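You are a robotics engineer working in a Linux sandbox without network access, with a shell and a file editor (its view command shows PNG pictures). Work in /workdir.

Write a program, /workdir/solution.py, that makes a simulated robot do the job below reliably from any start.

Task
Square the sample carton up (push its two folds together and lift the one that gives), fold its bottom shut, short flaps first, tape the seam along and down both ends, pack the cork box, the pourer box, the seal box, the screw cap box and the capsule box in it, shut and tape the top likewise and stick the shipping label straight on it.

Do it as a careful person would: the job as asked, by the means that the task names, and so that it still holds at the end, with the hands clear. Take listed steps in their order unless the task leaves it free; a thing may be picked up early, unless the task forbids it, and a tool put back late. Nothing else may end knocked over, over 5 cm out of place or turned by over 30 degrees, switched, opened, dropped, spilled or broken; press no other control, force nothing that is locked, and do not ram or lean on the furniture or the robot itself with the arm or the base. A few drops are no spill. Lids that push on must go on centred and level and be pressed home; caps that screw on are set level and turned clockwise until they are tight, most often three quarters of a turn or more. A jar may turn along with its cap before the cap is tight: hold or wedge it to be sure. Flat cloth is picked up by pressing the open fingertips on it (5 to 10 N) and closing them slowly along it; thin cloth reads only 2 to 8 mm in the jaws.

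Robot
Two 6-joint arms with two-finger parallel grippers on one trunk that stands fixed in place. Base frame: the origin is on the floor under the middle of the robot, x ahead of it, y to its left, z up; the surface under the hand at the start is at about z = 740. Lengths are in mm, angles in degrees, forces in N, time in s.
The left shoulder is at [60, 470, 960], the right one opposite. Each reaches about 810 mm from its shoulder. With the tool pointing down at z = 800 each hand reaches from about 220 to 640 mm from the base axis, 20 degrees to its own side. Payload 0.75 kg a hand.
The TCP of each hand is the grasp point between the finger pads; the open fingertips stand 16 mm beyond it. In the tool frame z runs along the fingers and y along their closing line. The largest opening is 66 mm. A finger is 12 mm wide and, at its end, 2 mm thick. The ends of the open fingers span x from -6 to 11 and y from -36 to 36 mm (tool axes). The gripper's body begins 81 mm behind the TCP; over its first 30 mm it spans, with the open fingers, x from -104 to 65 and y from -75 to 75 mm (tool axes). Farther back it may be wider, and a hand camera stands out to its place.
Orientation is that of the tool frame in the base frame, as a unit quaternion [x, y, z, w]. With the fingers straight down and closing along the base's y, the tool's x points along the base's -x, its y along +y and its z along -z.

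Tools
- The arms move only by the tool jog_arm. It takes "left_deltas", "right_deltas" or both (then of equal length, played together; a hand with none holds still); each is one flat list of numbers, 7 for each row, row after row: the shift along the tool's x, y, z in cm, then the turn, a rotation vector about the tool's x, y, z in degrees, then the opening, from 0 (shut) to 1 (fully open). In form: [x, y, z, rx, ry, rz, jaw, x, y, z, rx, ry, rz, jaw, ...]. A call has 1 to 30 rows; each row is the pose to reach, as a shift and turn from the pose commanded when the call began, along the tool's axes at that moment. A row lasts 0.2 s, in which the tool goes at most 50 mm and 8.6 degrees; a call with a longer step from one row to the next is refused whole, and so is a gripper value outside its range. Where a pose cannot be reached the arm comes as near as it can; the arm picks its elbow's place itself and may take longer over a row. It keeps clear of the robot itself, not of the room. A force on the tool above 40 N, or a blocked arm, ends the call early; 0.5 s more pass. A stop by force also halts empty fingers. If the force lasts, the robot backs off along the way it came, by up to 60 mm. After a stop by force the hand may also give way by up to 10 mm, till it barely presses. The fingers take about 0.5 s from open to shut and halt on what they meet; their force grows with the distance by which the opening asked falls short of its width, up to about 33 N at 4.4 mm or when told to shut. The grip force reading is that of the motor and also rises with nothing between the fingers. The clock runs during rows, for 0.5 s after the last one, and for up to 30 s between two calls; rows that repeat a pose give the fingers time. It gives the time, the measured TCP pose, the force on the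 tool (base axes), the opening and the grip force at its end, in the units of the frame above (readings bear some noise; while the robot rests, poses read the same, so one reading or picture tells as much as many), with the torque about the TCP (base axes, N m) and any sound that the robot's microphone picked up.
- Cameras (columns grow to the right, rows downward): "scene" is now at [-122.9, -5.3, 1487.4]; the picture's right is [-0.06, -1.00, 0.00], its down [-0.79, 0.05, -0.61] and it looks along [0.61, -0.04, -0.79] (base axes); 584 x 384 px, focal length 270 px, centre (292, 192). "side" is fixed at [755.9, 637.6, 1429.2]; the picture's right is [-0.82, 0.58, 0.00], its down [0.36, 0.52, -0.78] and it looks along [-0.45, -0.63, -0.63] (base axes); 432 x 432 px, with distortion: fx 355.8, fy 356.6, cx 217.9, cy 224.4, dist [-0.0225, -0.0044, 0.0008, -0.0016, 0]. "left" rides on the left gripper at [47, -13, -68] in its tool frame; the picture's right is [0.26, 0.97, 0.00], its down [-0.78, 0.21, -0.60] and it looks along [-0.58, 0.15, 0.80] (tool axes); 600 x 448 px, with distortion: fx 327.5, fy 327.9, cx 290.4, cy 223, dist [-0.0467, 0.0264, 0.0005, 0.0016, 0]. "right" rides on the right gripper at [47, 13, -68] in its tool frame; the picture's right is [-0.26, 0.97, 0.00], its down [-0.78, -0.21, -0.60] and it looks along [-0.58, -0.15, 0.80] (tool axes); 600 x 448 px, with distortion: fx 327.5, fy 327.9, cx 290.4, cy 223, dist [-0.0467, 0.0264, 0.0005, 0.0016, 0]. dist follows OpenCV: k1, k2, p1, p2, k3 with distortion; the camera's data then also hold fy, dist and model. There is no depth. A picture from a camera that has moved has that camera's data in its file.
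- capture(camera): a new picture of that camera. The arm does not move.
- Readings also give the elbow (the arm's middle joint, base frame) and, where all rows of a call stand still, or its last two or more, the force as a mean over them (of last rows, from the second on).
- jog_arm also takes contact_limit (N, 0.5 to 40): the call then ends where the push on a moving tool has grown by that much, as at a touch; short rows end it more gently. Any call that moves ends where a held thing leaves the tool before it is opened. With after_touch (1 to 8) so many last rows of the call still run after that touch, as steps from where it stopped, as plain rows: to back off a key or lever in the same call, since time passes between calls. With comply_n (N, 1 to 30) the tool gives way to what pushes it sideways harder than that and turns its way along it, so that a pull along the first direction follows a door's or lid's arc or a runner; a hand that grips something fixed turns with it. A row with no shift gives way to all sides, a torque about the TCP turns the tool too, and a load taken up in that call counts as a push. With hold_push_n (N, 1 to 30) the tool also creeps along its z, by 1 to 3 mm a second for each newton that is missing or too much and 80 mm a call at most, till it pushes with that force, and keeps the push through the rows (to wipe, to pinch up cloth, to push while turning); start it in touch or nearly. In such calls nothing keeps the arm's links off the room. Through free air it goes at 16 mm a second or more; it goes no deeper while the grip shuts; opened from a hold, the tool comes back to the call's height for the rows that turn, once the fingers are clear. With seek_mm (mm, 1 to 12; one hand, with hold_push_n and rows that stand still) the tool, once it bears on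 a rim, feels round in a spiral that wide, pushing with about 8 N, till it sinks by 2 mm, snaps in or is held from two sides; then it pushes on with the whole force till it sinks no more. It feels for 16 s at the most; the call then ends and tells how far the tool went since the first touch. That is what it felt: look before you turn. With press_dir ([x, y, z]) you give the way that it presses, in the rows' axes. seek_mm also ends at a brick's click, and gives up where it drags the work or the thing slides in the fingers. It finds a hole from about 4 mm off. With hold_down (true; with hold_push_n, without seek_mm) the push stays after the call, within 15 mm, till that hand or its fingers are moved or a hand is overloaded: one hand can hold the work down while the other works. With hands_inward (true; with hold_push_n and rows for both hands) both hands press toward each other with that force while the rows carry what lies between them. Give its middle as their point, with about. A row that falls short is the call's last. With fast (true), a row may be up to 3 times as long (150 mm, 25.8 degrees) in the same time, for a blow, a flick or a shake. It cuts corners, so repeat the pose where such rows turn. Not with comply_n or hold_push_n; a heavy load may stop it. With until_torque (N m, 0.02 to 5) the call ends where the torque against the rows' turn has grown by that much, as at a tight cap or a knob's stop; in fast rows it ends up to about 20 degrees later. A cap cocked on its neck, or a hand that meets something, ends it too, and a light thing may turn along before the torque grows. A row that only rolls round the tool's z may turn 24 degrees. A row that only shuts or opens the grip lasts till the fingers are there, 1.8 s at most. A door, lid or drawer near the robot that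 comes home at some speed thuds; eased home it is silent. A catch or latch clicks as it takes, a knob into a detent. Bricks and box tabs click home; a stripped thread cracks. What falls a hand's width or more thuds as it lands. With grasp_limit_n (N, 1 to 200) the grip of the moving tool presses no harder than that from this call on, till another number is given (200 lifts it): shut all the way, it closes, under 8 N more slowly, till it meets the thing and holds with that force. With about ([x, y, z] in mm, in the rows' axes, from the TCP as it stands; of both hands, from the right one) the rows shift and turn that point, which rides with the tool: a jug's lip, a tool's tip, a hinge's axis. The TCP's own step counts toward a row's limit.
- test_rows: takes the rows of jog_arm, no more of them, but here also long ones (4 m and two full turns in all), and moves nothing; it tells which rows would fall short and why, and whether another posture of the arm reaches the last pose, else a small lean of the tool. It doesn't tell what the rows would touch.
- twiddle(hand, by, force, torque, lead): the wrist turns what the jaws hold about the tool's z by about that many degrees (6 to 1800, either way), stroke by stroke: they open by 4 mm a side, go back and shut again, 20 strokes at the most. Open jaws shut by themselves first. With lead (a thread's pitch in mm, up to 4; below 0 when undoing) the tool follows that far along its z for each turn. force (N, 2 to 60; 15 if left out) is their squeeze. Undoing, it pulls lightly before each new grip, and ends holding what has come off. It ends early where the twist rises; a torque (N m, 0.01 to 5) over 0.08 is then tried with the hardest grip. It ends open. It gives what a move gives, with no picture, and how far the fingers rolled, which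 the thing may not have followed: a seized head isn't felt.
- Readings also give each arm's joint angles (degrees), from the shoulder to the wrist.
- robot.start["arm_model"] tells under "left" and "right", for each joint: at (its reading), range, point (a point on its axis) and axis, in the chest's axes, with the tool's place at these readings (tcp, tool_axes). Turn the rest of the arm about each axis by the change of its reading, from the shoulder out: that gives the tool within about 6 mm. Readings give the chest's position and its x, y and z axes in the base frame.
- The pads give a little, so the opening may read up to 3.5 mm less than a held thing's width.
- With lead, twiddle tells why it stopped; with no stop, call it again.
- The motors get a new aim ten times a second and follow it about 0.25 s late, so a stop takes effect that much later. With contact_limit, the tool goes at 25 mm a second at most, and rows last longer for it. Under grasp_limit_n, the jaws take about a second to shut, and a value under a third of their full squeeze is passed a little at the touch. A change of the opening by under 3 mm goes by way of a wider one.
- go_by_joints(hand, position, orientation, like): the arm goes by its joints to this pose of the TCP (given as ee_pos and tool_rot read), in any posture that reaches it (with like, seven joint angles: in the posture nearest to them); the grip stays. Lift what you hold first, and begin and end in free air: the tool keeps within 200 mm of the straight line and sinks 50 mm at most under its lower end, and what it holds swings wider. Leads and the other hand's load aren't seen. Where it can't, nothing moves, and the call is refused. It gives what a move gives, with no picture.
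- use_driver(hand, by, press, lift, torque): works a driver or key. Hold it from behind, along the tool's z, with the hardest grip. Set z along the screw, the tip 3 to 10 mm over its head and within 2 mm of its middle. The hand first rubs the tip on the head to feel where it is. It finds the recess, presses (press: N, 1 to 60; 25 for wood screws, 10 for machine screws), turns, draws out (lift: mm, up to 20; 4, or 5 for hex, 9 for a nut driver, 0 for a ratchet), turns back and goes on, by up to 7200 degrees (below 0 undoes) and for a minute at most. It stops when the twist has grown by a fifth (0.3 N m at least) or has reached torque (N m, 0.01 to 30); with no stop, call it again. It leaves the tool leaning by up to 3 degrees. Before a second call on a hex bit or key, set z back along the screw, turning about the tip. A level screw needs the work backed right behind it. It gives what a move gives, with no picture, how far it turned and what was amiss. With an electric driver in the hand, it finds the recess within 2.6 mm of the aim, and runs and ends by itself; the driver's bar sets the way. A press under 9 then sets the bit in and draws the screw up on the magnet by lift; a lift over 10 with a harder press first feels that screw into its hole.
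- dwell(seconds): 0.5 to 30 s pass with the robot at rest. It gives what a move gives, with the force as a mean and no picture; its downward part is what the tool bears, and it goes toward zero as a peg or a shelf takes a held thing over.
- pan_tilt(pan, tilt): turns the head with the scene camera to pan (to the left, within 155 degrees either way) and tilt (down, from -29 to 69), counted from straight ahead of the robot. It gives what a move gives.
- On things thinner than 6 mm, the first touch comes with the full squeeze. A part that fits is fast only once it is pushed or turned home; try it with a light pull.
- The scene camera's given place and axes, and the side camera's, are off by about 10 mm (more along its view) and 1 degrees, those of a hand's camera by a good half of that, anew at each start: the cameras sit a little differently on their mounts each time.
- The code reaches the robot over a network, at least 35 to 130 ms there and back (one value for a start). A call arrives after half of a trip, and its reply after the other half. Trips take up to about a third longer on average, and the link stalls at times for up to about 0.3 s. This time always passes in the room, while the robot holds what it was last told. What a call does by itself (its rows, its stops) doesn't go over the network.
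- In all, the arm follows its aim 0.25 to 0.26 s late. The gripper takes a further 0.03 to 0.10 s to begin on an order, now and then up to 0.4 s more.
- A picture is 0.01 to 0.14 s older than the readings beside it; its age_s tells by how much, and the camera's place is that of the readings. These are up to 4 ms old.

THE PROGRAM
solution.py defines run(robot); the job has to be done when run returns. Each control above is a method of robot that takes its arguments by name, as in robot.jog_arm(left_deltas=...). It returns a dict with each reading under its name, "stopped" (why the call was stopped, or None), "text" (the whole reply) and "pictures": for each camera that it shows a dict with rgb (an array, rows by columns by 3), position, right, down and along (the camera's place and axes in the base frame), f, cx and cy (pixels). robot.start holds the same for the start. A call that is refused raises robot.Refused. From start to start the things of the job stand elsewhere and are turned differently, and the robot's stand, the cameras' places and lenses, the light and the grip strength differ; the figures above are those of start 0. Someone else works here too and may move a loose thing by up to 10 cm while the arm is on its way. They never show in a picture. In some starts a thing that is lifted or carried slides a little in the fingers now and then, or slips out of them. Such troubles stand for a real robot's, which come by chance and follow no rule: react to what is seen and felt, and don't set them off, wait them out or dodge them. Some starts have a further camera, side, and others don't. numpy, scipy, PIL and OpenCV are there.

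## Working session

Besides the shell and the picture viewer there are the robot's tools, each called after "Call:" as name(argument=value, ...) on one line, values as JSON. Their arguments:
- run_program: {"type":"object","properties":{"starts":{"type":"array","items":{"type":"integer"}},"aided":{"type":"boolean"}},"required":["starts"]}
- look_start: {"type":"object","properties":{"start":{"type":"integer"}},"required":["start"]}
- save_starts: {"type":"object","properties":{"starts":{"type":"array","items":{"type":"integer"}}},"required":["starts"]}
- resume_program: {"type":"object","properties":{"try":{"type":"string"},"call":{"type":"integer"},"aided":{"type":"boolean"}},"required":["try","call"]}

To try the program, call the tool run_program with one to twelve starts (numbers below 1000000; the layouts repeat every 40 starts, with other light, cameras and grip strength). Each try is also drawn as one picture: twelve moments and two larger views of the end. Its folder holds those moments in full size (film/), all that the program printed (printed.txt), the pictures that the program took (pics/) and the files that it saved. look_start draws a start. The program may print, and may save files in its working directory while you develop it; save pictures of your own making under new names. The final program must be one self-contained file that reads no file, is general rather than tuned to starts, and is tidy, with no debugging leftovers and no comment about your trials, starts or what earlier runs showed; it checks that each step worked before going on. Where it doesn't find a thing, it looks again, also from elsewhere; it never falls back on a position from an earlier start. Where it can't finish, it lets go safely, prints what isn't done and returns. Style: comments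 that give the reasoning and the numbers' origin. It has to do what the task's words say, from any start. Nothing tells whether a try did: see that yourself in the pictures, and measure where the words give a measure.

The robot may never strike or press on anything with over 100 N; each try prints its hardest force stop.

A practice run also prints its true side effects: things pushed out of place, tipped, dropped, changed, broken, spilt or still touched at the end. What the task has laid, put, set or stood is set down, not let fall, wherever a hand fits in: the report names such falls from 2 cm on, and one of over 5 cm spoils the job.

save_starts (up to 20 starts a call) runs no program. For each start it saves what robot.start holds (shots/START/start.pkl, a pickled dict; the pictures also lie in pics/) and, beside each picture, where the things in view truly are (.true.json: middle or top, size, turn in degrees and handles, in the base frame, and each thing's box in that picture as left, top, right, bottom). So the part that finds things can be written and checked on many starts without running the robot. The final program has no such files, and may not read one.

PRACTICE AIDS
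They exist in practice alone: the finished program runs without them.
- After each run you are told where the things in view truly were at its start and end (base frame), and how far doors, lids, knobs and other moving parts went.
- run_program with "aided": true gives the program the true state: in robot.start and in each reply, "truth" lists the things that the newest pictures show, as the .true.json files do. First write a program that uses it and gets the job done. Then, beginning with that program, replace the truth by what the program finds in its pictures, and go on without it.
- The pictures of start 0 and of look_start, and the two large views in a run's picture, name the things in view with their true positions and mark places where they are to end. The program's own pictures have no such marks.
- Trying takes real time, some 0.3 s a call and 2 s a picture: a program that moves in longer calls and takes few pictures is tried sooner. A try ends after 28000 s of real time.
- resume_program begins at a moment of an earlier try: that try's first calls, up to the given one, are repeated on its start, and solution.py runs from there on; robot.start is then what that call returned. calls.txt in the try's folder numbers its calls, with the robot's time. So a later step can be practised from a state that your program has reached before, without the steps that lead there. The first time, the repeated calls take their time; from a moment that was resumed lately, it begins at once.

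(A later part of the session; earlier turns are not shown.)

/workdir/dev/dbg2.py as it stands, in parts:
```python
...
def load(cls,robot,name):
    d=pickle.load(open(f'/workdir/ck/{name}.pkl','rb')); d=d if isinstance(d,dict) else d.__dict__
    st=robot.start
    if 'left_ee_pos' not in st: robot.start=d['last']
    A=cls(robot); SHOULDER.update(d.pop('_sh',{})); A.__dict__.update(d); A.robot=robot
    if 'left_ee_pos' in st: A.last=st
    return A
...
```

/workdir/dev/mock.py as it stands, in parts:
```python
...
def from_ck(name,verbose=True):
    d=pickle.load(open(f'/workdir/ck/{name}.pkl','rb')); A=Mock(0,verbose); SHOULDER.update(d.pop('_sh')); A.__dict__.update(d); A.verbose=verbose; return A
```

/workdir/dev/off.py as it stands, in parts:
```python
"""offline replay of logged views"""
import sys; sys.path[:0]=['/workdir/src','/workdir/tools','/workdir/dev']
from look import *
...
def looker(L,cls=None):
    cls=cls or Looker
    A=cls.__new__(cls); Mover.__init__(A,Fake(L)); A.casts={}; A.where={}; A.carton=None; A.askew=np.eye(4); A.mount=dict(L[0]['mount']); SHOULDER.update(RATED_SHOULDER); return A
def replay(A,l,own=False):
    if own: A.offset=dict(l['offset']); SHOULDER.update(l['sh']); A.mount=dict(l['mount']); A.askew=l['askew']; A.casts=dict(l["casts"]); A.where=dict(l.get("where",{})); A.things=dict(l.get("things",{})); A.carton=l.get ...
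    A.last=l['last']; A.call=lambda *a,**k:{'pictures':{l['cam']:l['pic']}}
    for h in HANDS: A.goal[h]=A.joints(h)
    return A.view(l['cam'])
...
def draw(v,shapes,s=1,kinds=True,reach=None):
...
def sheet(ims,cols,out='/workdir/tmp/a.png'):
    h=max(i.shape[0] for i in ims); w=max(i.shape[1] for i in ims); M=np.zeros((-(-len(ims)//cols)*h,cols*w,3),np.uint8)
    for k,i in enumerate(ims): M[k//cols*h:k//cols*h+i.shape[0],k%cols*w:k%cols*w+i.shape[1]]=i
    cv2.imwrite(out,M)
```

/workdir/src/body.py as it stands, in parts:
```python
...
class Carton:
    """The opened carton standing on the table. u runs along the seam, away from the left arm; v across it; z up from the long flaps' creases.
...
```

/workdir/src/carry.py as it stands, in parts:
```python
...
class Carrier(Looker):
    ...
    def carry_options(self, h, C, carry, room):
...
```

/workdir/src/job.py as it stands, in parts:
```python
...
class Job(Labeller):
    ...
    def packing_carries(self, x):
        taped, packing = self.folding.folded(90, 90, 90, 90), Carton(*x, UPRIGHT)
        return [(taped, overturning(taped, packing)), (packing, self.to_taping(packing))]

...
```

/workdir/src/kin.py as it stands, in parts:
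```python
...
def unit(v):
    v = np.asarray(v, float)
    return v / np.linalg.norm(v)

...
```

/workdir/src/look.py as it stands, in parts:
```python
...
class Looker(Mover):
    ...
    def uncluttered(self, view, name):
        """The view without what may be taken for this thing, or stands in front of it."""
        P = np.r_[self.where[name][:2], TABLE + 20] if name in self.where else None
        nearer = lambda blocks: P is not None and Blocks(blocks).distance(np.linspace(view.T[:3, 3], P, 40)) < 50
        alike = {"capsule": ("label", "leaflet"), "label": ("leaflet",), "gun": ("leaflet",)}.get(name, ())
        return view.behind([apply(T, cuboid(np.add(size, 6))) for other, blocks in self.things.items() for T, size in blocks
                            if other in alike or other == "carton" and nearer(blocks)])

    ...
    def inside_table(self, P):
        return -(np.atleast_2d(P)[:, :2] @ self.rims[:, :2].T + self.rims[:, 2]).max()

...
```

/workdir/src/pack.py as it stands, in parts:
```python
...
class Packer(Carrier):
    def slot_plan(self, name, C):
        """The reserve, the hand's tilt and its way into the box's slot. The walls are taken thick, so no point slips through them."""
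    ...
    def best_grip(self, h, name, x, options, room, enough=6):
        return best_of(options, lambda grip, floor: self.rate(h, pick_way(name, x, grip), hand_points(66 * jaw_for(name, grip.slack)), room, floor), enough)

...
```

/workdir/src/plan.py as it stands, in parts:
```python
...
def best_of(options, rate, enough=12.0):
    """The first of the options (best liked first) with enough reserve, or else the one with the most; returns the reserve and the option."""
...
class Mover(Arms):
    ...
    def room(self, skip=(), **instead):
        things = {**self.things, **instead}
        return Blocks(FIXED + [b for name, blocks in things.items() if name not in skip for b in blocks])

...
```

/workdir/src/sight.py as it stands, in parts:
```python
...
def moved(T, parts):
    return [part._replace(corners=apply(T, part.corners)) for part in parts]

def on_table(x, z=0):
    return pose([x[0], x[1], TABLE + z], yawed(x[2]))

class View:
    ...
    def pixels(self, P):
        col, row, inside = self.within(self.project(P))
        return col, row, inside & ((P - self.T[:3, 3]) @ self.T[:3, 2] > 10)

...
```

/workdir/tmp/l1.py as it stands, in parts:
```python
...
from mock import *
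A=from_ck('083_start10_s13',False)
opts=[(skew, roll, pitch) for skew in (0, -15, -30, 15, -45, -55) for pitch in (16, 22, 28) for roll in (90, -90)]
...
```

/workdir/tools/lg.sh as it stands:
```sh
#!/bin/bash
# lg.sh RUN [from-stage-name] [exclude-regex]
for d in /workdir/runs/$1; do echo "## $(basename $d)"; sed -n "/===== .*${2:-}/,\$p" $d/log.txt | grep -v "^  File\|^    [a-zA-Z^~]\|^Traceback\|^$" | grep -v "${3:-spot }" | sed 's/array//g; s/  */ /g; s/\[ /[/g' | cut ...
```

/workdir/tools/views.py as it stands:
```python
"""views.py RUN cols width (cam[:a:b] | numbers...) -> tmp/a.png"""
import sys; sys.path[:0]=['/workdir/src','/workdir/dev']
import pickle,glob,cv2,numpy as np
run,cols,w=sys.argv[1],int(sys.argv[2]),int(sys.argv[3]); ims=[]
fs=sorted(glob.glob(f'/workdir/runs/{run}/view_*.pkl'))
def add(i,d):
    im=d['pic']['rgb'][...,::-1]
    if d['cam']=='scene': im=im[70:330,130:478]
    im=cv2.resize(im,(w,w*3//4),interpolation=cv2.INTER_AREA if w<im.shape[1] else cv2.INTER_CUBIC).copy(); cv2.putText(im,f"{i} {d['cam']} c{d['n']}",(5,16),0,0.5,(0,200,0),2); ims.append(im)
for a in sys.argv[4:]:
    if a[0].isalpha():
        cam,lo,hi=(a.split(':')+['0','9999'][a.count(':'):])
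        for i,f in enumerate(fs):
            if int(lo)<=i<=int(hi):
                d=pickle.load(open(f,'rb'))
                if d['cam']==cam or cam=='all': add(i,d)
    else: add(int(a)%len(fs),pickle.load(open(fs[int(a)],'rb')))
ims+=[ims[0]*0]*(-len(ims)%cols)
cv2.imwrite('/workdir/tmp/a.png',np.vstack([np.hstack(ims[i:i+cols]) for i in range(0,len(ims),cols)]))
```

```bash
cd /workdir && export OMP_NUM_THREADS=1 OPENBLAS_NUM_THREADS=1 && cat > tmp/t1.py <<'E'
import sys; sys.path[:0]=['/workdir/dev']
from off import *
from job import *
ld=lambda run,i:pickle.load(open(f'/workdir/runs/{run}/view_{i:03d}.pkl','rb'))
for run,i in (('085_start0',135),('085_start0',168),('085_start7',135),('085_start13',132),('085_start24',135),('083_start10',32),('083_start10',112)):
    L=[ld(run,k) for k in (i-2,i-1,i,i+1) if os.path.exists(f'/workdir/runs/{run}/view_{k:03d}.pkl')] if (os:=__import__('os')) else 0
    A=looker(L); C=L[-1]['carton']; across=np.r_[-8:9:4,-62:-44:4,46:63:4]
    for l,h in zip(L[:2],HANDS):
        v=replay(A,l,True)
        P=np.array([[C.at(SIDE[h]*123.6,x,z) for x in across] for z in (-15,-30,-45,-72,-82)])
        col,row,ins=v.pixels(P); lg=np.log(v.rgb[row,col]+4); d=np.median(lg[:,:5],1)-np.median(lg[:,5:],1)
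        print(run,i,h,'RG',(100*(d[:,0]-d[:,1])).astype(int),'BG',(100*(d[:,2]-d[:,1])).astype(int),'R',(100*d[:,0]).astype(int),'cos',round(unit(v.T[:3,3]-P.mean((0,1)))@C.u*SIDE[h],2))
E
python tmp/t1.py; W=200 tools/lg.sh 085_start2 make_room "XXX" | tail -52
```

```text
085_start0 135 left RG [24 24 24  0  0] BG [-74 -71 -74   0   0] R [ 18  15   5 -23 -22] cos 0.52
085_start0 135 right RG [ 9 10  9  0  0] BG [-2  1  0  0  0] R [13 14 12  0  0] cos 0.42
085_start0 168 left RG [24 23 24  0  0] BG [-73 -72 -70   0   0] R [ 20  20  16 -13 -15] cos 0.47
085_start0 168 right RG [9 6 7 0 0] BG [0 2 5 0 0] R [16 18 15 -1 -2] cos 0.37
085_start7 135 left RG [19 16  0  0 -1] BG [-37 -29   0   0   0] R [22 20 19 18 19] cos 0.41
085_start7 135 right RG [11  9  9 -1 -1] BG [1 2 1 0 0] R [ 8  7  8  0 -1] cos 0.39
085_start13 132 left RG [25 22 21  0  0] BG [-66 -68 -65   0  -1] R [-24 -25 -30 -41 -41] cos 0.56
085_start13 132 right RG [12 12 11  0  0] BG [-2  0  0  0  0] R [ 4  5  6 -1  0] cos 0.4
085_start24 135 left RG [24 21 24  0  0] BG [-78 -80 -71  -1  -3] R [-11 -15 -21 -32 -34] cos 0.63
085_start24 135 right RG [16 17 17  0  0] BG [-20 -22 -26   0   0] R [8 7 7 0 0] cos 0.56
083_start10 32 left RG [  0  -1 -10 -25  -3] BG [ 0  4 15 38  7] R [   0   -2  -88 -136  -38] cos 0.66
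083_start10 32 right RG [14 17 17  1 -1] BG [-19 -15 -15   0   0] R [ 5  5  5 -1  0] cos 0.53
083_start10 112 left RG [  0 -12 -11   0  15] BG [ 3 18 17 10 -6] R [  0 -46 -46 -30  -5] cos 0.46
083_start10 112 right RG [15 17 17 17 18] BG [-14 -12 -10 -27 -24] R [7 5 6 4 2] cos 0.49
## 085_start2
62 ===== 2 make_room t 147.8 cpu 8
62 v25 square the carton [500.82 -118.33 -90.81] 12.8
66 v27 spot cork [379. 86. 163.] 100.0
66 v27 pick cork Grip(end=0, tilt=0, lean=0, slack=17) 14.0
69 v27 set the cork box aside ((480, 380, 120), Grip(end=0, tilt=0, lean=0, slack=8)) 11.6
74 watch over lF[0,-1,-1][0,1,0] rF[3,0,-2][-4,-3,4] no truth
76 watch down lF[0,-1,0][0,2,0] rF[3,0,-2][-4,-3,4] no truth
80 v31 spot cork [482. 383. 120.] 92.2
84 v33 spot pourer [468. 103. 88.] 95.3
84 v33 pick pourer Grip(end=1, tilt=0, lean=0, slack=17) 6.2
87 v33 set the pourer box aside ((580, 380, 90), Grip(end=0, tilt=0, lean=0, slack=8)) 13.3
91 watch over lF[0,0,0][0,0,0] rF[4,0,-2][-5,-2,4] no truth
93 watch down lF[2,0,-2][-1,1,2] rF[4,0,-2][-5,-2,4] no truth
97 v37 spot pourer [581. 381. 91.] 85.1
97 ===== 3 open_up t 218.0 cpu 10
106 v40 spot flat carton [496. -111. -89.] 80.7
116 v40 heights ({'left': -0.22839065896760058, 'right': -0.8385708383278825}, {'left': ([-123.9, -34. , 3.6]), 'right': ([293. , -35.7, 10.5])}) None
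117 v40 force 3 {'left': ([-121.7, -37.7, 3.9]), 'right': ([289.9, -35.1, 10.6])} 411.7
118 v40 force 8 {'left': ([-110.7, -40.2, 9.1]), 'right': ([280.5, -35.9, 13. ])} 391.2
126 v43 spot flat carton [489. -125. -86.] 78.5
132 v46 spot flat carton [489. -125. -86.] 83.9
142 v46 heights ({'left': -0.6168816308971143, 'right': -0.8199126577013658}, {'left': ([-123.5, -34. , 3.3]), 'right': ([293.6, -35.2, 11. ])}) None
143 v46 force 3 {'left': ([-120.5, -36.8, 4.2]), 'right': ([291.2, -34.4, 11.8])} 411.8
144 v46 force 8 {'left': ([-98.3, -55. , 11.2]), 'right': ([268.8, -35.7, 13. ])} 367.6
153 v49 spot flat carton [478. -147. -78.] 78.5
161 v52 spot flat carton [480. -149. -79.] 96.6
163 force {'right': [-15.0, 3.7, 27.3]}
171 v52 heights ({'left': -0.7626509220909155, 'right': 3}, {'left': ([-123. , -9.8, 3.4]), 'right': ([294.4, -9.3, 18.2])}) None
172 v52 force 3 {'left': ([-115.3, -15.5, 7.1]), 'right': ([293.2, -8.5, 19.1])} 408.8
173 v52 force 8 {'left': ([-105.8, -24. , 10.3]), 'right': ([274.1, -6.9, 21.3])} 380.4
180 v55 spot flat carton [476. -150. -77.] 86.3
182 force {'right': [-14.9, 3.0, 28.9]}
190 v55 heights ({'left': -1.3059571063067095, 'right': 3}, {'left': ([-123.3, -34.4, 2.9]), 'right': ([295.8, -7.6, 18.8])}) None
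191 v55 force 3 {'left': ([-119. , -40.6, 3.8]), 'right': ([295.3, -6.1, 18.9])} 416.0
192 v55 force 8 {'left': ([-107.4, -45.1, 12.2]), 'right': ([278.4, -3.7, 20.9])} 388.2
193 REPLY stopped in row 6 (right hand): the force on the tool passed its limit at 40 N (the readings are from after the stop); the commanded pose is now the measured one []
 ~~~~~~~~~~~~~~~^^
arms.Stuck: the folds does not give
```

```bash
cd /workdir && for n in 0 5 7 13 24; do echo "## $n"; grep -h "square the carton" runs/085_start$n/log.txt | tail -1;  sed -n '/===== 3/,/===== 4/p' runs/085_start$n/log.txt | grep "heights\|force [0-9]\|lifted {\|REPLY" | sed "s/array//g; s/[(){}']//g; s/  */ /g; s/\[ /[/g; s/left: /L/g; s/right: /R/g; s/\(\.[0-9]\)[0-9]*/\1/g" | cut -c1-130; done
```

```text
## 0
55 v23 square the carton [ 380.  -60. -100.] 10.7
125 v44 heights L0.4, R-1.1, L[-123. , -34.2, 4.4], R[295.1, -10. , 9.6] None
126 v44 force 3 L[-120.4, -37.7, 4.4], R[290.6, -11.7, 9.7] 411.9
127 v44 force 8 L[-120.2, -36.3, 4.8], R[290.1, -10. , 10.6] 411.2
128 v44 force 14 L[-121.3, -33.5, 5.4], R[289. , -9.8, 12.1] 411.1
129 v44 force 20 L[-121.4, -30.9, 6.8], R[288.7, -8.3, 13.4] 410.8
131 v45 lifted L[-119.6, -29.7, 8.1], R[281. , -7.9, 63. ] 404.9
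## 5
57 v23 square the carton [ 420. -100. -100.] 10.7
153 v62 heights L0.3, R-2.0, L[-123.1, -9.3, 4.7], R[294.1, -9.1, 9.2] None
154 v62 force 3 L[-120.1, -11.4, 4.7], R[290. , -10. , 9.4] 410.1
155 v62 force 8 L[-119.9, -9.3, 5. ], R[289.9, -8.9, 9.7] 409.8
156 v62 force 14 L[-118.8, -2.6, 10.7], R[290.6, -8.6, 10.8] 409.5
157 v62 force 20 L[-119.5, 2.3, 13.5], R[289.2, -9.5, 12. ] 408.9
159 v63 lifted L[-118.9, 3.8, 13.7], R[280.5, -9.2, 62.7] 402.6
## 7
54 v23 square the carton [ 380. -140.  -80.] 13.3
120 v44 heights L1.1, R-0.8, L[-123.8, -7.3, 5.2], R[294.3, -11.4, 10.5] None
121 v44 force 3 L[-119.5, -12.9, 5.4], R[290.9, -10.6, 10.8] 410.5
122 v44 force 8 L[-117.4, -13.1, 5.6], R[293.1, -12.1, 10.8] 410.6
123 v44 force 14 L[-114.1, -11.3, 7.6], R[296.6, -12.4, 11.8] 410.8
124 v44 force 20 L[-112.2, -2.6, 10.3], R[298.1, -15.6, 12.2] 410.5
126 v45 lifted L[-111.3, -2.1, 11.6], R[288.1, -13.3, 65.9] 403.2
## 13
56 v23 square the carton [ 408.16 -148.83  -72.45] 12.9
107 v38 heights L2.0, R-2.0, L[-123. , -10.9, 6. ], R[294.2, -8.4, 10.8] None
108 v38 force 3 L[-122. , -9.8, 7.1], R[288.3, -7.1, 10. ] 410.2
109 v38 force 8 L[-118.7, -7. , 9.6], R[291.1, -9.5, 9.6] 409.8
110 v38 force 14 L[-101. , -16.2, 21.3], R[253.1, -6.5, 13.1] 354.3
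129 v41 heights L1.9, R-2.0, L[-122.4, -10.4, 6. ], R[294. , -10.1, 10.1] None
130 v41 force 3 L[-118.7, -9.1, 6.1], R[291.6, -8.3, 10.2] 410.4
131 v41 force 8 L[-116.9, -7.4, 6.4], R[292.7, -9.9, 10.6] 409.7
132 v41 force 14 L[-115.1, -4.2, 7. ], R[294.1, -12.2, 10.3] 409.3
133 v41 force 20 L[-111.6, 7.6, 11.8], R[296.4, -16.9, 10. ] 408.8
135 v42 lifted L[-111. , 8.7, 11.8], R[287.3, -14.5, 62.2] 402.2
## 24
59 v23 square the carton [400. -80. -80.] 13.6
120 v44 heights L-0.6, R-0.7, L[-122.2, -10.6, 3.6], R[293.3, -35.6, 10.3] None
121 v44 force 3 L[-119.8, -9.9, 3.8], R[289.7, -34.7, 10.2] 410.4
122 v44 force 8 L[-117.1, -2.4, 7.4], R[291.5, -34.8, 11. ] 409.8
123 v44 force 14 L[-114.8, 5.2, 10.4], R[292.4, -35.8, 12.1] 409.2
124 v44 force 20 L[-113.4, 16.4, 15.6], R[292.2, -36.9, 12.3] 409.1
126 v45 lifted L[-113.6, 14.5, 15. ], R[281.6, -35.1, 65.5] 401.4
```

```bash
cd /workdir && W=200 tools/lg.sh 085_start5 stand_up "XXX" | head -48; W=200 tools/lg.sh 085_start7 close_top "XXX" | head -30
```

```text
## 085_start5
174 ===== 4 stand_up t 287.3 cpu 13
181 v75 carton [422. -98.2 -100.4 58.1] 61.9
181 true c[414, -139, 817] yaw -100.5 tilt 90.0 th 59.9 [0, 0, 0, 0]
183 watch raising lF[-4,-4,1][2,-1,-1] rF[1,10,0][4,-4,-1] c[422, -96, 830] yaw -99.3 tilt 90.0 th 89.6 [0, 0, 0, 0]
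185 watch raising lF[-6,-4,1][7,3,2] rF[0,6,1][1,0,-1] c[415, -97, 920] yaw -99.7 tilt 54.3 th 91.6 [0, 0, 0, 0]
187 watch raising lF[-3,-5,0][10,2,5] rF[-1,7,1][2,-1,0] c[371, -123, 898] yaw -91.6 tilt 2.0 th 92.6 [0, 0, 0, 0]
189 watch raising lF[-3,-5,0][9,1,5] rF[-1,9,-1][4,-3,2] c[370, -124, 884] yaw -91.0 tilt 1.4 th 91.8 [0, 0, 0, 0]
191 watch raising lF[-2,3,1][1,-1,0] rF[-2,-1,2][1,0,-2] c[366, -122, 876] yaw -89.2 tilt 0.0 th 87.4 [0, 0, 0, 0]
194 v83 carton [364.8 -127.3 -88.9 3.9 -0. 1. 0. -0.5] 74.2
194 true c[366, -122, 876] yaw -89.2 tilt 0.0 th 87.4 [0, 0, 0, 0]
194 ===== 5 close_bottom t 314.4 cpu 15
203 v86 carton [364.7 -125.8 -88.9 3.1 -0.1 1.2 2.8 0.4] 81.4
203 true c[366, -122, 876] yaw -89.3 tilt 0.0 th 87.4 [0, 0, 0, 0]
205 watch tuck lF[-1,-1,-2][4,0,7] rF[-2,4,-1][6,-5,1] c[370, -125, 876] yaw -88.7 tilt 0.0 th 88.4 [17, 18, 0, 0]
207 watch tuck lF[-2,0,-2][6,1,1] rF[-2,5,-1][7,-8,-2] c[371, -122, 876] yaw -88.6 tilt 0.1 th 90.5 [58, 57, 0, 0]
209 watch tuck lF[-1,4,-2][1,-2,1] rF[-2,-2,0][1,0,-2] c[368, -122, 876] yaw -88.6 tilt 0.1 th 90.5 [99, 102, 0, 0]
211 watch tuck lF[-2,5,1][2,-3,2] rF[-1,-1,1][0,1,-1] c[368, -122, 876] yaw -88.0 tilt 0.0 th 88.9 [50, 52, 0, 0]
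214 v93 carton [367.5 -125.6 -88.5 1.2 50.6 51.4 -0.9 -0.8] 83.5
214 true c[368, -122, 876] yaw -88.0 tilt 0.0 th 88.9 [50, 52, 0, 0]
223 v96 carton [366.5 -126.2 -88.3 0.6 52. 52.6 -1.1 -2. ] 90.1
223 true c[368, -122, 876] yaw -88.0 tilt 0.0 th 88.9 [50, 52, 0, 0]
225 watch down lF[-2,8,2][-2,-3,-10] rF[-1,-1,-2][-1,1,-5] c[370, -126, 876] yaw -87.5 tilt 0.1 th 89.4 [112, 94, 0, 0]
229 watch settled lF[0,-1,-3][0,2,-3] rF[0,-1,-2][-1,0,-4] c[369, -126, 876] yaw -87.4 tilt 0.0 th 89.0 [101, 94, 0, 0]
231 watch clamped lF[0,-1,-4][1,2,-2] rF[0,1,-2][-1,-3,-5] c[368, -127, 876] yaw -89.0 tilt 0.1 th 89.4 [87, 89, 0, 0]
233 watch turned lF[-2,-3,-5][11,5,2] rF[3,2,-6][-1,0,1] c[372, -124, 876] yaw -91.9 tilt 0.2 th 91.7 [94, 89, 43, 44]
235 watch opened lF[-1,-3,-6][7,3,3] rF[3,4,-6][3,-1,10] c[371, -128, 877] yaw -89.9 tilt 0.3 th 88.8 [88, 86, 44, 19]
237 watch 50 lF[0,-1,-5][0,0,3] rF[-3,1,-1][5,-5,-1] c[354, -137, 876] yaw -95.4 tilt 0.1 th 89.2 [88, 86, 45, 28]
239 watch 90 lF[2,-1,-5][-7,-1,3] rF[-5,3,-5][12,-15,-11] c[332, -147, 876] yaw -103.1 tilt 0.0 th 89.4 [87, 86, 43, 25]
241 watch opened lF[1,-7,-6][6,3,14] rF[-3,3,-4][7,-13,-14] c[327, -146, 876] yaw -103.5 tilt 0.1 th 90.0 [84, 84, 18, 26]
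243 watch 50 lF[3,-1,-2][-4,-1,1] rF[-4,3,-1][6,-16,-22] c[329, -142, 876] yaw -111.2 tilt 0.1 th 90.3 [86, 87, 45, 22]
245 watch 90 lF[2,0,-10][-6,-2,-1] rF[-2,0,1][0,-11,-24] c[322, -138, 877] yaw -112.7 tilt 0.7 th 90.6 [90, 90, 90, 20]
247 watch off lF[2,0,-10][-7,-2,-2] rF[0,0,0][1,-1,-1] c[321, -138, 877] yaw -112.8 tilt 0.6 th 90.6 [90, 90, 90, 20]
251 v110 carton [329.8 -141.5 -115.6 0.3 87. 87.2 48.8 47.1] 52.1
251 true c[333, -138, 876] yaw -115.8 tilt 0.0 th 90.0 [87, 87, 49, 20]
251 ===== 6 shift t 403.0 cpu 18
251 v110 carry the carton (0, (50, 50, 50)) 16.2
251 v110 carry the carton (0, (58, 58, 58)) -7.7
 ~~~~~~~~~~~~~~~^^
 ~~~~^^
 ~~~~~~~~~~~^^^^^^^^^^^^^^^^^^^^^^^^^^^^^^^^^^^^^^^^^^^^^^^^^^^^^^^^^^^^^^^^^^^^^^
arms.Stuck: there is no way to carry the carton
## 085_start7
521 ===== 12 close_top t 869.6 cpu 32
527 v221 carton [368.1 -217.1 -51.8 0.5 0.3 -1. 3.2 -0.7] 80.0
527 true c[363, -219, 792] yaw -52.9 tilt 0.1 th 89.6 [0, 0, 1, 0]
529 watch down lF[0,1,-5][-1,-5,8] rF[-1,-2,-3][2,2,0] c[371, -216, 792] yaw -62.2 tilt 0.0 th 89.6 [75, 85, 1, 2]
533 watch settled lF[-1,1,-3][1,0,-1] rF[0,-1,-3][-2,0,-2] c[371, -216, 792] yaw -62.2 tilt 0.1 th 89.6 [100, 93, 1, 2]
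535 watch clamped lF[-3,-2,-4][15,9,0] rF[3,4,-5][-6,-7,-2] c[368, -219, 792] yaw -59.7 tilt 0.1 th 89.7 [89, 87, 1, 1]
537 watch turned lF[-2,-2,-5][11,7,3] rF[0,4,-5][1,-8,1] c[370, -221, 792] yaw -58.1 tilt 0.0 th 89.7 [88, 88, 50, 50]
539 watch opened lF[-2,-2,-5][11,8,3] rF[2,7,-6][-2,-13,4] c[372, -220, 792] yaw -57.1 tilt 0.1 th 89.7 [88, 90, 32, 53]
540 REPLY stopped in row 11 (right hand): the force on the tool passed its limit at 40 N (the readings are from after the stop); the commanded pose is now the measured one []
 ~~~~~~~~~~~~~~~^^
arms.Stuck: a long flap does not give
```

```bash
cd /workdir && for n in 0 7 13 24; do echo "## $n"; sed -n '/===== 5/,/===== 6/p' runs/085_start$n/log.txt | grep "watch [dsco59]\|watch turned\|REPLY" | cut -c1-140 | sed 's/watch //'; done; W=200 tools/lg.sh 085_start7 "11 shift" "XXX" | head -16; grep -A14 "===== 12" runs/083_start10/log.txt | grep "watch\|true" | cut -c1-140
```

```text
## 0
195   down lF[0,-1,-4][0,1,-1] rF[0,-2,-1][-3,3,-6] c[356, -129, 876] yaw -85.3 tilt 0.2 th 87.7 [91, 97, 0, 0]
199   settled lF[0,-1,-4][0,1,-1] rF[0,0,-3][0,-2,-3] c[356, -129, 876] yaw -85.3 tilt 0.2 th 87.7 [91, 96, 0, 0]
201   clamped lF[0,-1,-4][-1,1,-2] rF[1,0,-3][-2,-1,-3] c[355, -127, 876] yaw -85.7 tilt 0.1 th 89.3 [88, 87, 0, 0]
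203   turned lF[-1,0,-4][3,1,0] rF[4,3,-7][-2,0,2] c[357, -126, 876] yaw -86.5 tilt 0.1 th 90.7 [94, 89, 48, 50]
205   opened lF[-1,0,-4][3,0,1] rF[4,5,-7][4,-2,12] c[358, -128, 878] yaw -85.2 tilt 0.7 th 89.0 [92, 86, 50, 22]
207   50 lF[1,1,-4][-3,-1,1] rF[-3,1,-2][5,-3,1] c[350, -131, 876] yaw -86.4 tilt 0.1 th 89.4 [92, 87, 51, 40]
209   90 lF[0,1,-4][-2,-1,1] rF[-1,1,-10][2,-3,0] c[350, -131, 876] yaw -86.5 tilt 0.1 th 89.5 [92, 90, 51, 90]
211   opened lF[5,-3,-4][-18,-4,9] rF[-3,0,-10][6,-3,0] c[357, -132, 876] yaw -89.5 tilt 0.1 th 92.1 [95, 90, 26, 90]
213   50 lF[3,-2,-3][-1,1,2] rF[-2,1,-10][5,-3,0] c[356, -132, 876] yaw -89.6 tilt 0.2 th 92.1 [90, 90, 42, 90]
215   90 lF[2,-1,-11][-7,-3,1] rF[-2,1,-10][5,-3,0] c[356, -132, 876] yaw -89.8 tilt 0.1 th 92.1 [90, 90, 89, 90]
217   off lF[2,0,-10][-6,-2,0] rF[-1,0,1][1,0,-2] c[357, -132, 876] yaw -89.6 tilt 0.2 th 92.1 [90, 90, 90, 90]
## 7
192   down lF[-2,7,1][-1,-3,-8] rF[0,-1,-3][-2,1,-3] c[363, -139, 876] yaw -89.5 tilt 0.1 th 88.8 [109, 90, 0, 0]
196   settled lF[0,-2,-4][0,2,-3] rF[0,-1,-3][-2,1,-3] c[362, -139, 876] yaw -89.5 tilt 0.0 th 88.5 [101, 91, 0, 0]
198   clamped lF[0,-2,-4][1,3,-2] rF[0,1,-3][-1,-2,-3] c[362, -139, 876] yaw -90.6 tilt 0.1 th 87.8 [91, 87, 0, 0]
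200   turned lF[-2,-2,-5][8,3,2] rF[1,1,-5][1,-2,0] c[366, -139, 877] yaw -91.5 tilt 0.1 th 88.8 [93, 89, 48, 50]
202   opened lF[-1,-2,-5][4,2,4] rF[1,4,-4][5,-4,7] c[361, -141, 877] yaw -92.1 tilt 0.1 th 88.9 [88, 86, 49, 21]
204   50 lF[0,-1,-5][1,0,3] rF[-1,3,-5][4,-4,7] c[357, -142, 876] yaw -92.7 tilt 0.2 th 89.3 [88, 87, 50, 34]
206   90 lF[0,-1,-5][2,1,3] rF[-1,1,-9][2,-3,-1] c[357, -142, 876] yaw -93.0 tilt 0.1 th 89.4 [90, 90, 50, 90]
208   opened lF[0,-6,-5][7,2,14] rF[-1,1,-9][2,-3,-1] c[357, -142, 876] yaw -93.1 tilt 0.0 th 89.4 [90, 90, 24, 90]
210   50 lF[3,-2,-3][-2,0,3] rF[-1,1,-9][2,-3,-2] c[357, -142, 876] yaw -93.0 tilt 0.1 th 89.4 [90, 90, 48, 90]
212   90 lF[2,0,-10][-7,-3,1] rF[-1,1,-9][2,-3,-2] c[357, -142, 876] yaw -93.0 tilt 0.0 th 89.4 [90, 90, 90, 90]
214   off lF[2,0,-11][-6,-3,1] rF[0,1,-3][0,0,7] c[357, -142, 876] yaw -93.1 tilt 0.1 th 89.4 [90, 90, 90, 90]
## 13
200   down lF[0,1,-3][0,1,-3] rF[0,-2,-2][-2,2,-4] c[370, -134, 876] yaw -88.1 tilt 0.1 th 87.7 [100, 93, 0, 0]
204   settled lF[0,0,-3][-2,0,-3] rF[0,0,-2][-1,-1,-5] c[370, -134, 876] yaw -88.1 tilt 0.0 th 87.7 [101, 96, 0, 0]
206   clamped lF[0,0,-3][-2,0,-3] rF[0,0,-3][-2,-1,-4] c[369, -134, 876] yaw -90.1 tilt 0.0 th 89.1 [92, 85, 0, 0]
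208   turned lF[-1,1,-4][3,-1,3] rF[4,3,-6][-1,-1,0] c[371, -134, 877] yaw -90.7 tilt 0.3 th 90.2 [88, 88, 49, 49]
210   opened lF[-1,1,-5][2,-1,4] rF[3,5,-6][5,-4,10] c[369, -138, 880] yaw -90.9 tilt 1.8 th 89.6 [88, 87, 51, 31]
212   50 lF[0,2,-5][-2,-3,4] rF[0,3,-6][2,-3,8] c[361, -142, 876] yaw -93.1 tilt 0.1 th 89.1 [88, 87, 51, 32]
214   90 lF[1,2,-5][-3,-3,4] rF[-1,0,-9][2,-2,-2] c[359, -142, 876] yaw -93.5 tilt 0.1 th 89.5 [90, 90, 51, 90]
216   opened lF[0,-2,-4][4,-2,14] rF[-1,0,-9][2,-2,-2] c[359, -142, 876] yaw -93.6 tilt 0.1 th 89.7 [90, 90, 26, 90]
218   50 lF[3,0,-3][-5,-2,3] rF[-1,0,-9][2,-2,-2] c[359, -142, 876] yaw -93.7 tilt 0.1 th 89.7 [90, 90, 50, 90]
220   90 lF[2,1,-10][-8,-5,2] rF[-1,0,-9][1,-2,-2] c[359, -142, 876] yaw -93.7 tilt 0.1 th 89.7 [90, 90, 90, 90]
222   off lF[2,1,-10][-8,-4,1] rF[1,0,-2][-1,2,6] c[360, -142, 876] yaw -93.7 tilt 0.1 th 89.7 [90, 90, 90, 90]
## 24
193   down lF[0,3,-4][-3,-4,4] rF[-1,-3,-2][-1,5,-1] c[363, -131, 876] yaw -86.7 tilt 0.0 th 88.6 [80, 90, 0, 0]
197   settled lF[1,2,-3][-5,-2,0] rF[0,-1,-3][-3,2,-3] c[362, -131, 876] yaw -86.8 tilt 0.1 th 87.7 [89, 93, 0, 0]
199   clamped lF[-1,-3,-4][5,4,-2] rF[0,3,-4][2,-6,-2] c[366, -130, 876] yaw -87.9 tilt 0.1 th 87.9 [84, 86, 1, 1]
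201   turned lF[-2,-2,-5][8,4,0] rF[3,4,-6][1,-4,1] c[367, -129, 876] yaw -88.3 tilt 0.1 th 89.5 [92, 90, 50, 50]
203   opened lF[-1,-2,-5][7,3,1] rF[1,4,-5][7,-6,10] c[364, -131, 879] yaw -88.8 tilt 1.1 th 89.4 [89, 87, 51, 30]
205   50 lF[1,0,-5][-3,0,1] rF[0,2,-2][-1,-4,0] c[350, -138, 876] yaw -91.8 tilt 0.1 th 89.2 [88, 87, 52, 36]
207   90 lF[0,0,-4][0,0,1] rF[2,2,-11][-2,-3,-1] c[353, -138, 876] yaw -91.8 tilt 0.1 th 89.1 [90, 90, 52, 90]
209   opened lF[0,-7,-5][7,3,12] rF[1,2,-11][-1,-3,-1] c[354, -138, 876] yaw -91.9 tilt 0.1 th 89.1 [90, 90, 26, 90]
211   50 lF[2,-1,-2][-2,0,0] rF[1,2,-11][-1,-3,-1] c[354, -138, 876] yaw -91.8 tilt 0.1 th 89.1 [90, 90, 48, 90]
213   90 lF[1,0,-10][-4,-1,-1] rF[1,2,-11][-1,-3,-1] c[354, -138, 876] yaw -91.8 tilt 0.1 th 89.1 [90, 90, 90, 90]
215   off lF[1,0,-10][-4,-1,-1] rF[3,0,1][-5,1,-3] c[355, -138, 876] yaw -91.9 tilt 0.1 th 89.1 [90, 90, 90, 90]
## 085_start7
502 ===== 11 shift t 845.0 cpu 30
502 v208 carry the carton (0, (58, 58, 58)) 7.0
502 v208 carry the carton (0, (35, 35, 35)) 17.7
510 v211 carton [348.8 -46.7 -73.9 -3.5 1.9 -0.1 -0.4 -0.3] 59.4
510 true c[344, -48, 792] yaw -76.2 tilt 0.1 th 89.6 [0, 0, 0, 0]
512 watch carrying lF[3,-9,-6][6,-3,11] rF[-2,11,-3][5,-5,4] c[343, -54, 793] yaw -72.8 tilt 0.2 th 89.6 [0, 0, 0, 0]
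514 watch carrying lF[5,-9,-6][5,-5,20] rF[-3,11,-4][2,-10,4] c[364, -222, 798] yaw -53.5 tilt 2.8 th 89.6 [0, 0, 0, 0]
516 watch carrying lF[5,-8,-6][5,-7,21] rF[-4,11,-4][3,-11,4] c[364, -222, 792] yaw -53.5 tilt 0.0 th 89.6 [0, 0, 0, 0]
518 watch carrying lF[-1,-2,-4][10,-1,12] rF[1,2,-4][1,-2,6] c[363, -219, 792] yaw -52.9 tilt 0.2 th 89.6 [0, 0, 0, 0]
521 v218 carton [368.8 -219.3 -49.5 -2.7 -2.9 -1.1 3.1 -0.2] 59.8
521 true c[363, -219, 792] yaw -52.9 tilt 0.2 th 89.6 [0, 0, 0, 0]
521 ===== 12 close_top t 869.6 cpu 32
527 v221 carton [368.1 -217.1 -51.8 0.5 0.3 -1. 3.2 -0.7] 80.0
527 true c[363, -219, 792] yaw -52.9 tilt 0.1 th 89.6 [0, 0, 1, 0]
529 watch down lF[0,1,-5][-1,-5,8] rF[-1,-2,-3][2,2,0] c[371, -216, 792] yaw -62.2 tilt 0.0 th 89.6 [75, 85, 1, 2]
436    true c[370, -192, 792] yaw -47.3 tilt 0.1 th 89.7 [0, 0, 1, 0]
438   watch down lF[-2,2,-4][2,-2,3] rF[-1,0,-2][0,-1,-3] c[370, -192, 792] yaw -47.3 tilt 0.0 th 89.7 [86, 93, 1, 0]
442   watch settled lF[-1,2,-3][1,0,-2] rF[1,-1,-2][-2,1,-3] c[370, -192, 792] yaw -47.3 tilt 0.0 th 89.6 [94, 94, 1, 0]
444   watch clamped lF[-1,1,-3][0,1,-4] rF[1,0,-2][-2,-1,-3] c[369, -193, 792] yaw -47.2 tilt 0.0 th 89.7 [91, 84, 0, 0]
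446   watch turned lF[0,0,-4][-1,0,0] rF[-2,0,-4][2,-1,1] c[371, -193, 793] yaw -46.5 tilt 0.2 th 89.8 [94, 89, 49, 50]
448   watch opened lF[0,-1,-5][2,1,2] rF[2,3,-4][-1,-5,4] c[375, -191, 792] yaw -46.5 tilt 0.1 th 89.8 [89, 89, 31, 52]
450   watch 50 lF[0,1,-4][-1,-2,2] rF[1,2,0][-1,-3,-3] c[376, -195, 792] yaw -45.1 tilt 0.1 th 89.2 [88, 88, 47, 51]
452   watch 90 lF[0,1,-4][-1,-2,2] rF[0,1,-10][-1,-2,-1] c[376, -195, 792] yaw -45.0 tilt 0.1 th 89.2 [90, 90, 90, 51]
454   watch opened lF[2,-4,-4][4,1,11] rF[0,1,-10][-1,-2,-1] c[376, -195, 792] yaw -45.0 tilt 0.1 th 89.2 [95, 90, 90, 25]
456   watch 50 lF[-1,-1,-2][2,0,3] rF[0,1,-10][-1,-2,-2] c[376, -195, 792] yaw -45.0 tilt 0.1 th 89.2 [90, 90, 90, 47]
458   watch 90 lF[-3,2,-9][11,3,0] rF[0,1,-10][-1,-2,-2] c[376, -195, 792] yaw -44.9 tilt 0.0 th 89.2 [90, 90, 90, 90]
```

```bash
cd /workdir && python tools/views.py 085_start7 3 520 219 220 221 222 223 226; grep "tape the carton\|fold the carton\|pack the carton" runs/085_start*/log.txt | cut -c10-100
```

```text
start0/log.txt:55 v23 tape the carton [ 355 -190  -47] 11.5
start0/log.txt:55 v23 fold the carton [ 360 -130  -90] 15.0
start0/log.txt:55 v23 pack the carton [345 -60 -75] 8.5
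start13/log.txt:56 v23 tape the carton [ 355 -190  -47] 12.1
start13/log.txt:56 v23 fold the carton [ 360 -130  -90] 14.6
start13/log.txt:56 v23 pack the carton [345 -60 -75] 8.1
start2/log.txt:62 v25 tape the carton [ 370 -210  -52] 10.4
start2/log.txt:62 v25 fold the carton [ 405 -130  -90] 18.5
start2/log.txt:62 v25 pack the carton [345 -45 -75] 9.3
start24/log.txt:59 v23 tape the carton [ 355 -190  -47] 11.8
start24/log.txt:59 v23 fold the carton [ 360 -130  -90] 12.9
start24/log.txt:59 v23 pack the carton [360 -75 -75] 8.2
start5/log.txt:57 v23 tape the carton [ 370 -190  -47] 10.7
start5/log.txt:57 v23 fold the carton [ 360 -130  -90] 15.4
start5/log.txt:57 v23 pack the carton [345 -60 -75] 8.7
start7/log.txt:54 v23 tape the carton [ 370 -210  -52] 11.1
start7/log.txt:54 v23 fold the carton [ 360 -130  -90] 17.8
start7/log.txt:54 v23 pack the carton [345 -45 -75] 9.5
```

View /workdir/tmp/a.png

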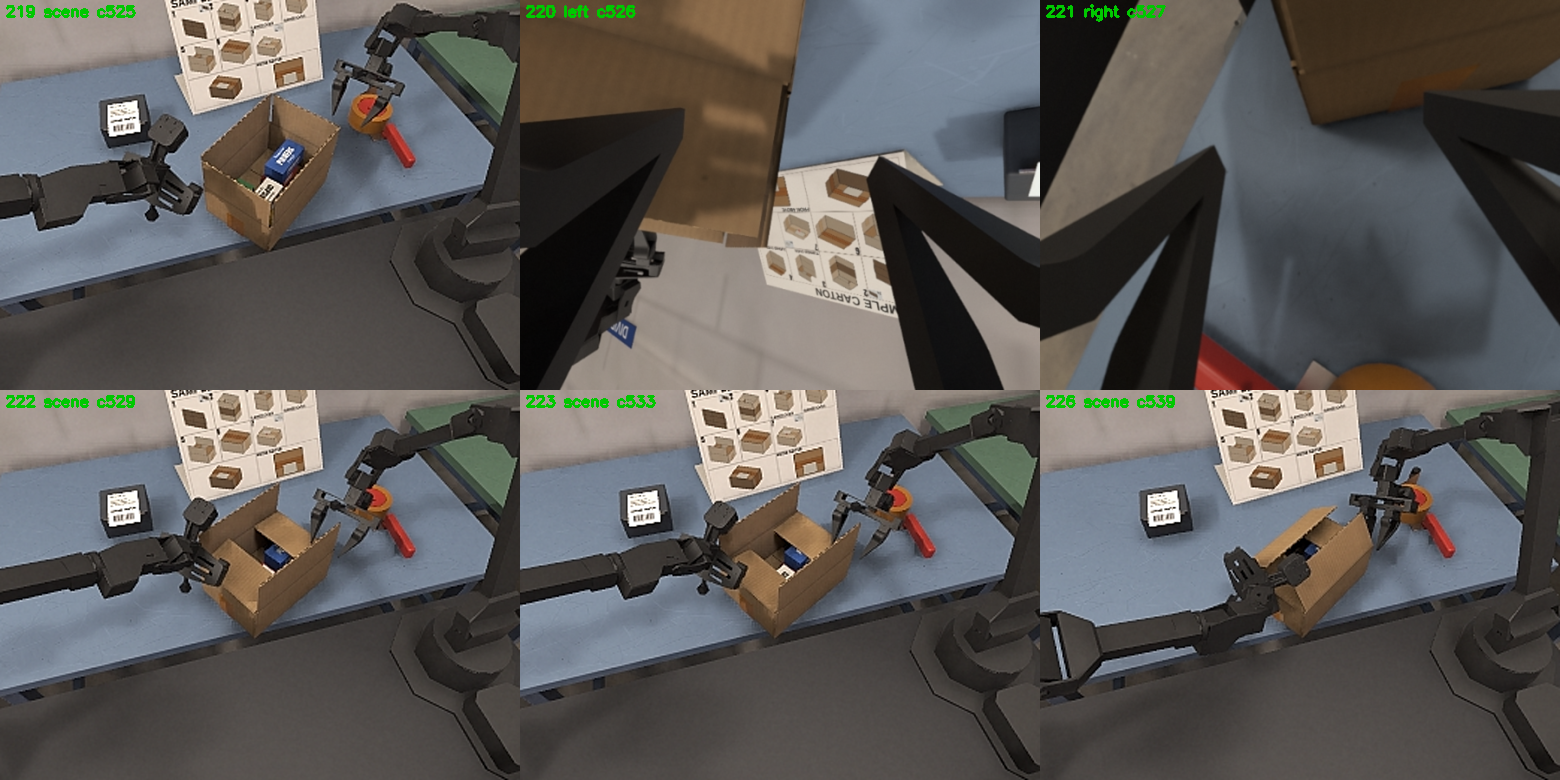

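```bash
cd /workdir && export OMP_NUM_THREADS=1 OPENBLAS_NUM_THREADS=1 && W=150 tools/lg.sh 085_start13 "10 fill" "watch" | head -30; cat > tmp/p1.py <<'E'
import sys; sys.path[:0]=['/workdir/dev']
from mock import *
A=from_ck('085_start24_s9',False)
print(A.inside_table(np.array([400,-100])),A.inside_table(np.array([400,0])))
for x in ((362,-77,-75),(360,-60,-75),(360,-45,-75),(360,-30,-75),(360,-60,-65),(360,-45,-65),(360,-60,-85),(345,-45,-75),(375,-15,-75),(390,0,-75)):
    t=time.time(); C=Carton(*x,UPRIGHT); r=[A.slot_plan(n,C) for n in BOXES]; t=time.time()-t
    cs=A.packing_carries(x); room=A.room(["flat carton","carton",*BOXES])
    print(x,round(np.hypot(x[0]-60,x[1]-470)),[(round(a,1),b) for a,b,_ in r],round(t,1),'carry',[round(best_of(*A.carry_options(h,*c,room))[0]) for c in cs for h in HANDS],'table',round(A.inside_table(C.at(0,-40,0))))
E
python tmp/p1.py
```

```text
## 085_start13
432 ===== 10 fill t 645.0 cpu 27
440 v187 spot cork [403. 341. 30.] 100.0
440 v187 pick cork Grip(end=0, tilt=33, lean=0, slack=17) 8.3
458 v191 spot pourer [300. 323. 90.] 44.3
461 v193 spot pourer [300. 321. 90.] 88.8
465 v195 spot pourer [300. 322. 90.] 46.6
468 v197 spot pourer [300. 321. 90.] 81.2
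472 v199 spot pourer [300. 322. 90.] 45.8
475 v201 spot pourer [300. 322. 90.] 75.8
479 v203 spot pourer [300. 324. 90.] 43.4
482 v205 spot pourer [300. 321. 90.] 87.8
486 v207 spot pourer [300. 320. 90.] 71.0
486 v207 pick pourer Grip(end=0, tilt=0, lean=0, slack=17) 16.0
489 v207 set the pourer box aside ((400, 340, 30), Grip(end=0, tilt=0, lean=0, slack=8)) 10.2
498 v211 spot pourer [403. 340. 30.] 93.9
501 v213 spot pourer [405. 341. 29.] 95.7
501 v213 pick pourer Grip(end=0, tilt=40, lean=0, slack=17) 14.0
 ~~~~~~~~~~~~~~~^^
arms.Stuck: the seal box cannot be moved
156.45896484902636 157.1392212179352
(362, -77, -75) 625 [(-2, None), (2.7, 40), (4.1, 0), (-2, None), (-2, None)] 1.0 carry [17, 32, 8, 20] table 80
(360, -60, -75) 609 [(5.8, 33), (7.5, 40), (5.6, 0), (1.0, 0), (-1.3, 0)] 1.0 carry [16, 32, 7, 20] table 78
(360, -45, -75) 596 [(7.5, 33), (7.5, 40), (6.0, 0), (4.0, 0), (4.5, 0)] 1.1 carry [15, 31, 6, 20] table 78
(360, -30, -75) 583 [(7.5, 33), (7.5, 33), (7.8, -8), (4.0, 0), (4.5, 0)] 1.1 carry [15, 31, 6, 20] table 78
(360, -60, -65) 609 [(7.1, 33), (7.5, 40), (6.0, 0), (4.0, 0), (2.2, 0)] 1.0 carry [5, 26, -1, 20] table 80
(360, -45, -65) 596 [(7.5, 33), (7.5, 40), (6.0, 0), (4.0, 0), (4.5, 0)] 1.1 carry [6, 26, -1, 20] table 80
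(360, -60, -85) 609 [(3.0, 33), (5.5, 40), (6.0, 0), (-0.8, 0), (-2, None)] 1.0 carry [27, 31, 9, 20] table 77
(345, -45, -75) 589 [(7.5, 33), (7.5, 40), (7.8, -8), (4.0, 0), (4.5, 0)] 1.1 carry [13, 33, 5, 20] table 63
(375, -15, -75) 578 [(7.5, 33), (7.5, 33), (7.8, -8), (4.0, 0), (4.5, 0)] 1.2 carry [17, 29, 6, 20] table 93
(390, 0, -75) 574 [(7.5, 33), (7.5, 33), (7.8, -8), (4.6, -8), (4.5, 0)] 1.2 carry [19, 27, 6, 20] table 108
```

```bash
cd /workdir && export OMP_NUM_THREADS=1 OPENBLAS_NUM_THREADS=1 && cat > tmp/p2.py <<'E'
import sys,os; sys.path[:0]=['/workdir/dev']
from off import *
from job import *
ld=lambda run,i:pickle.load(open(f'/workdir/runs/{run}/view_{i:03d}.pkl','rb'))
L=[ld('085_start13',k) for k in (190,191)]; A=looker(L); ims=[]
for l in L:
    v=A.uncluttered(replay(A,l,True),'pourer'); parts=moved(on_table([300,321.5,90]),THINGS['pourer'].parts)
    ims.append(draw(v,[parts],1,True,5))
sheet(ims,1)
from mock import *
A=from_ck('085_start13_s9',False)
for skip in ([],['carton'],['carton','label']):
    print(skip,[A.best_grip(h,'seal',A.where['seal'],ANY_GRIP,A.room(['seal']+skip),20) for h in HANDS])
E
python tmp/p2.py
```

```text
[] [(-2.6904572257388963, Grip(end=1, tilt=0, lean=12, slack=20)), (-3.3994582320238806, Grip(end=0, tilt=52, lean=-12, slack=20))]
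['carton'] [(-2.6904572257388963, Grip(end=1, tilt=0, lean=12, slack=20)), (1.1782819165872525, Grip(end=0, tilt=42, lean=0, slack=10))]
['carton', 'label'] [(0.17668505504616405, Grip(end=1, tilt=0, lean=12, slack=20)), (5.041582920300622, Grip(end=0, tilt=42, lean=0, slack=17))]
```

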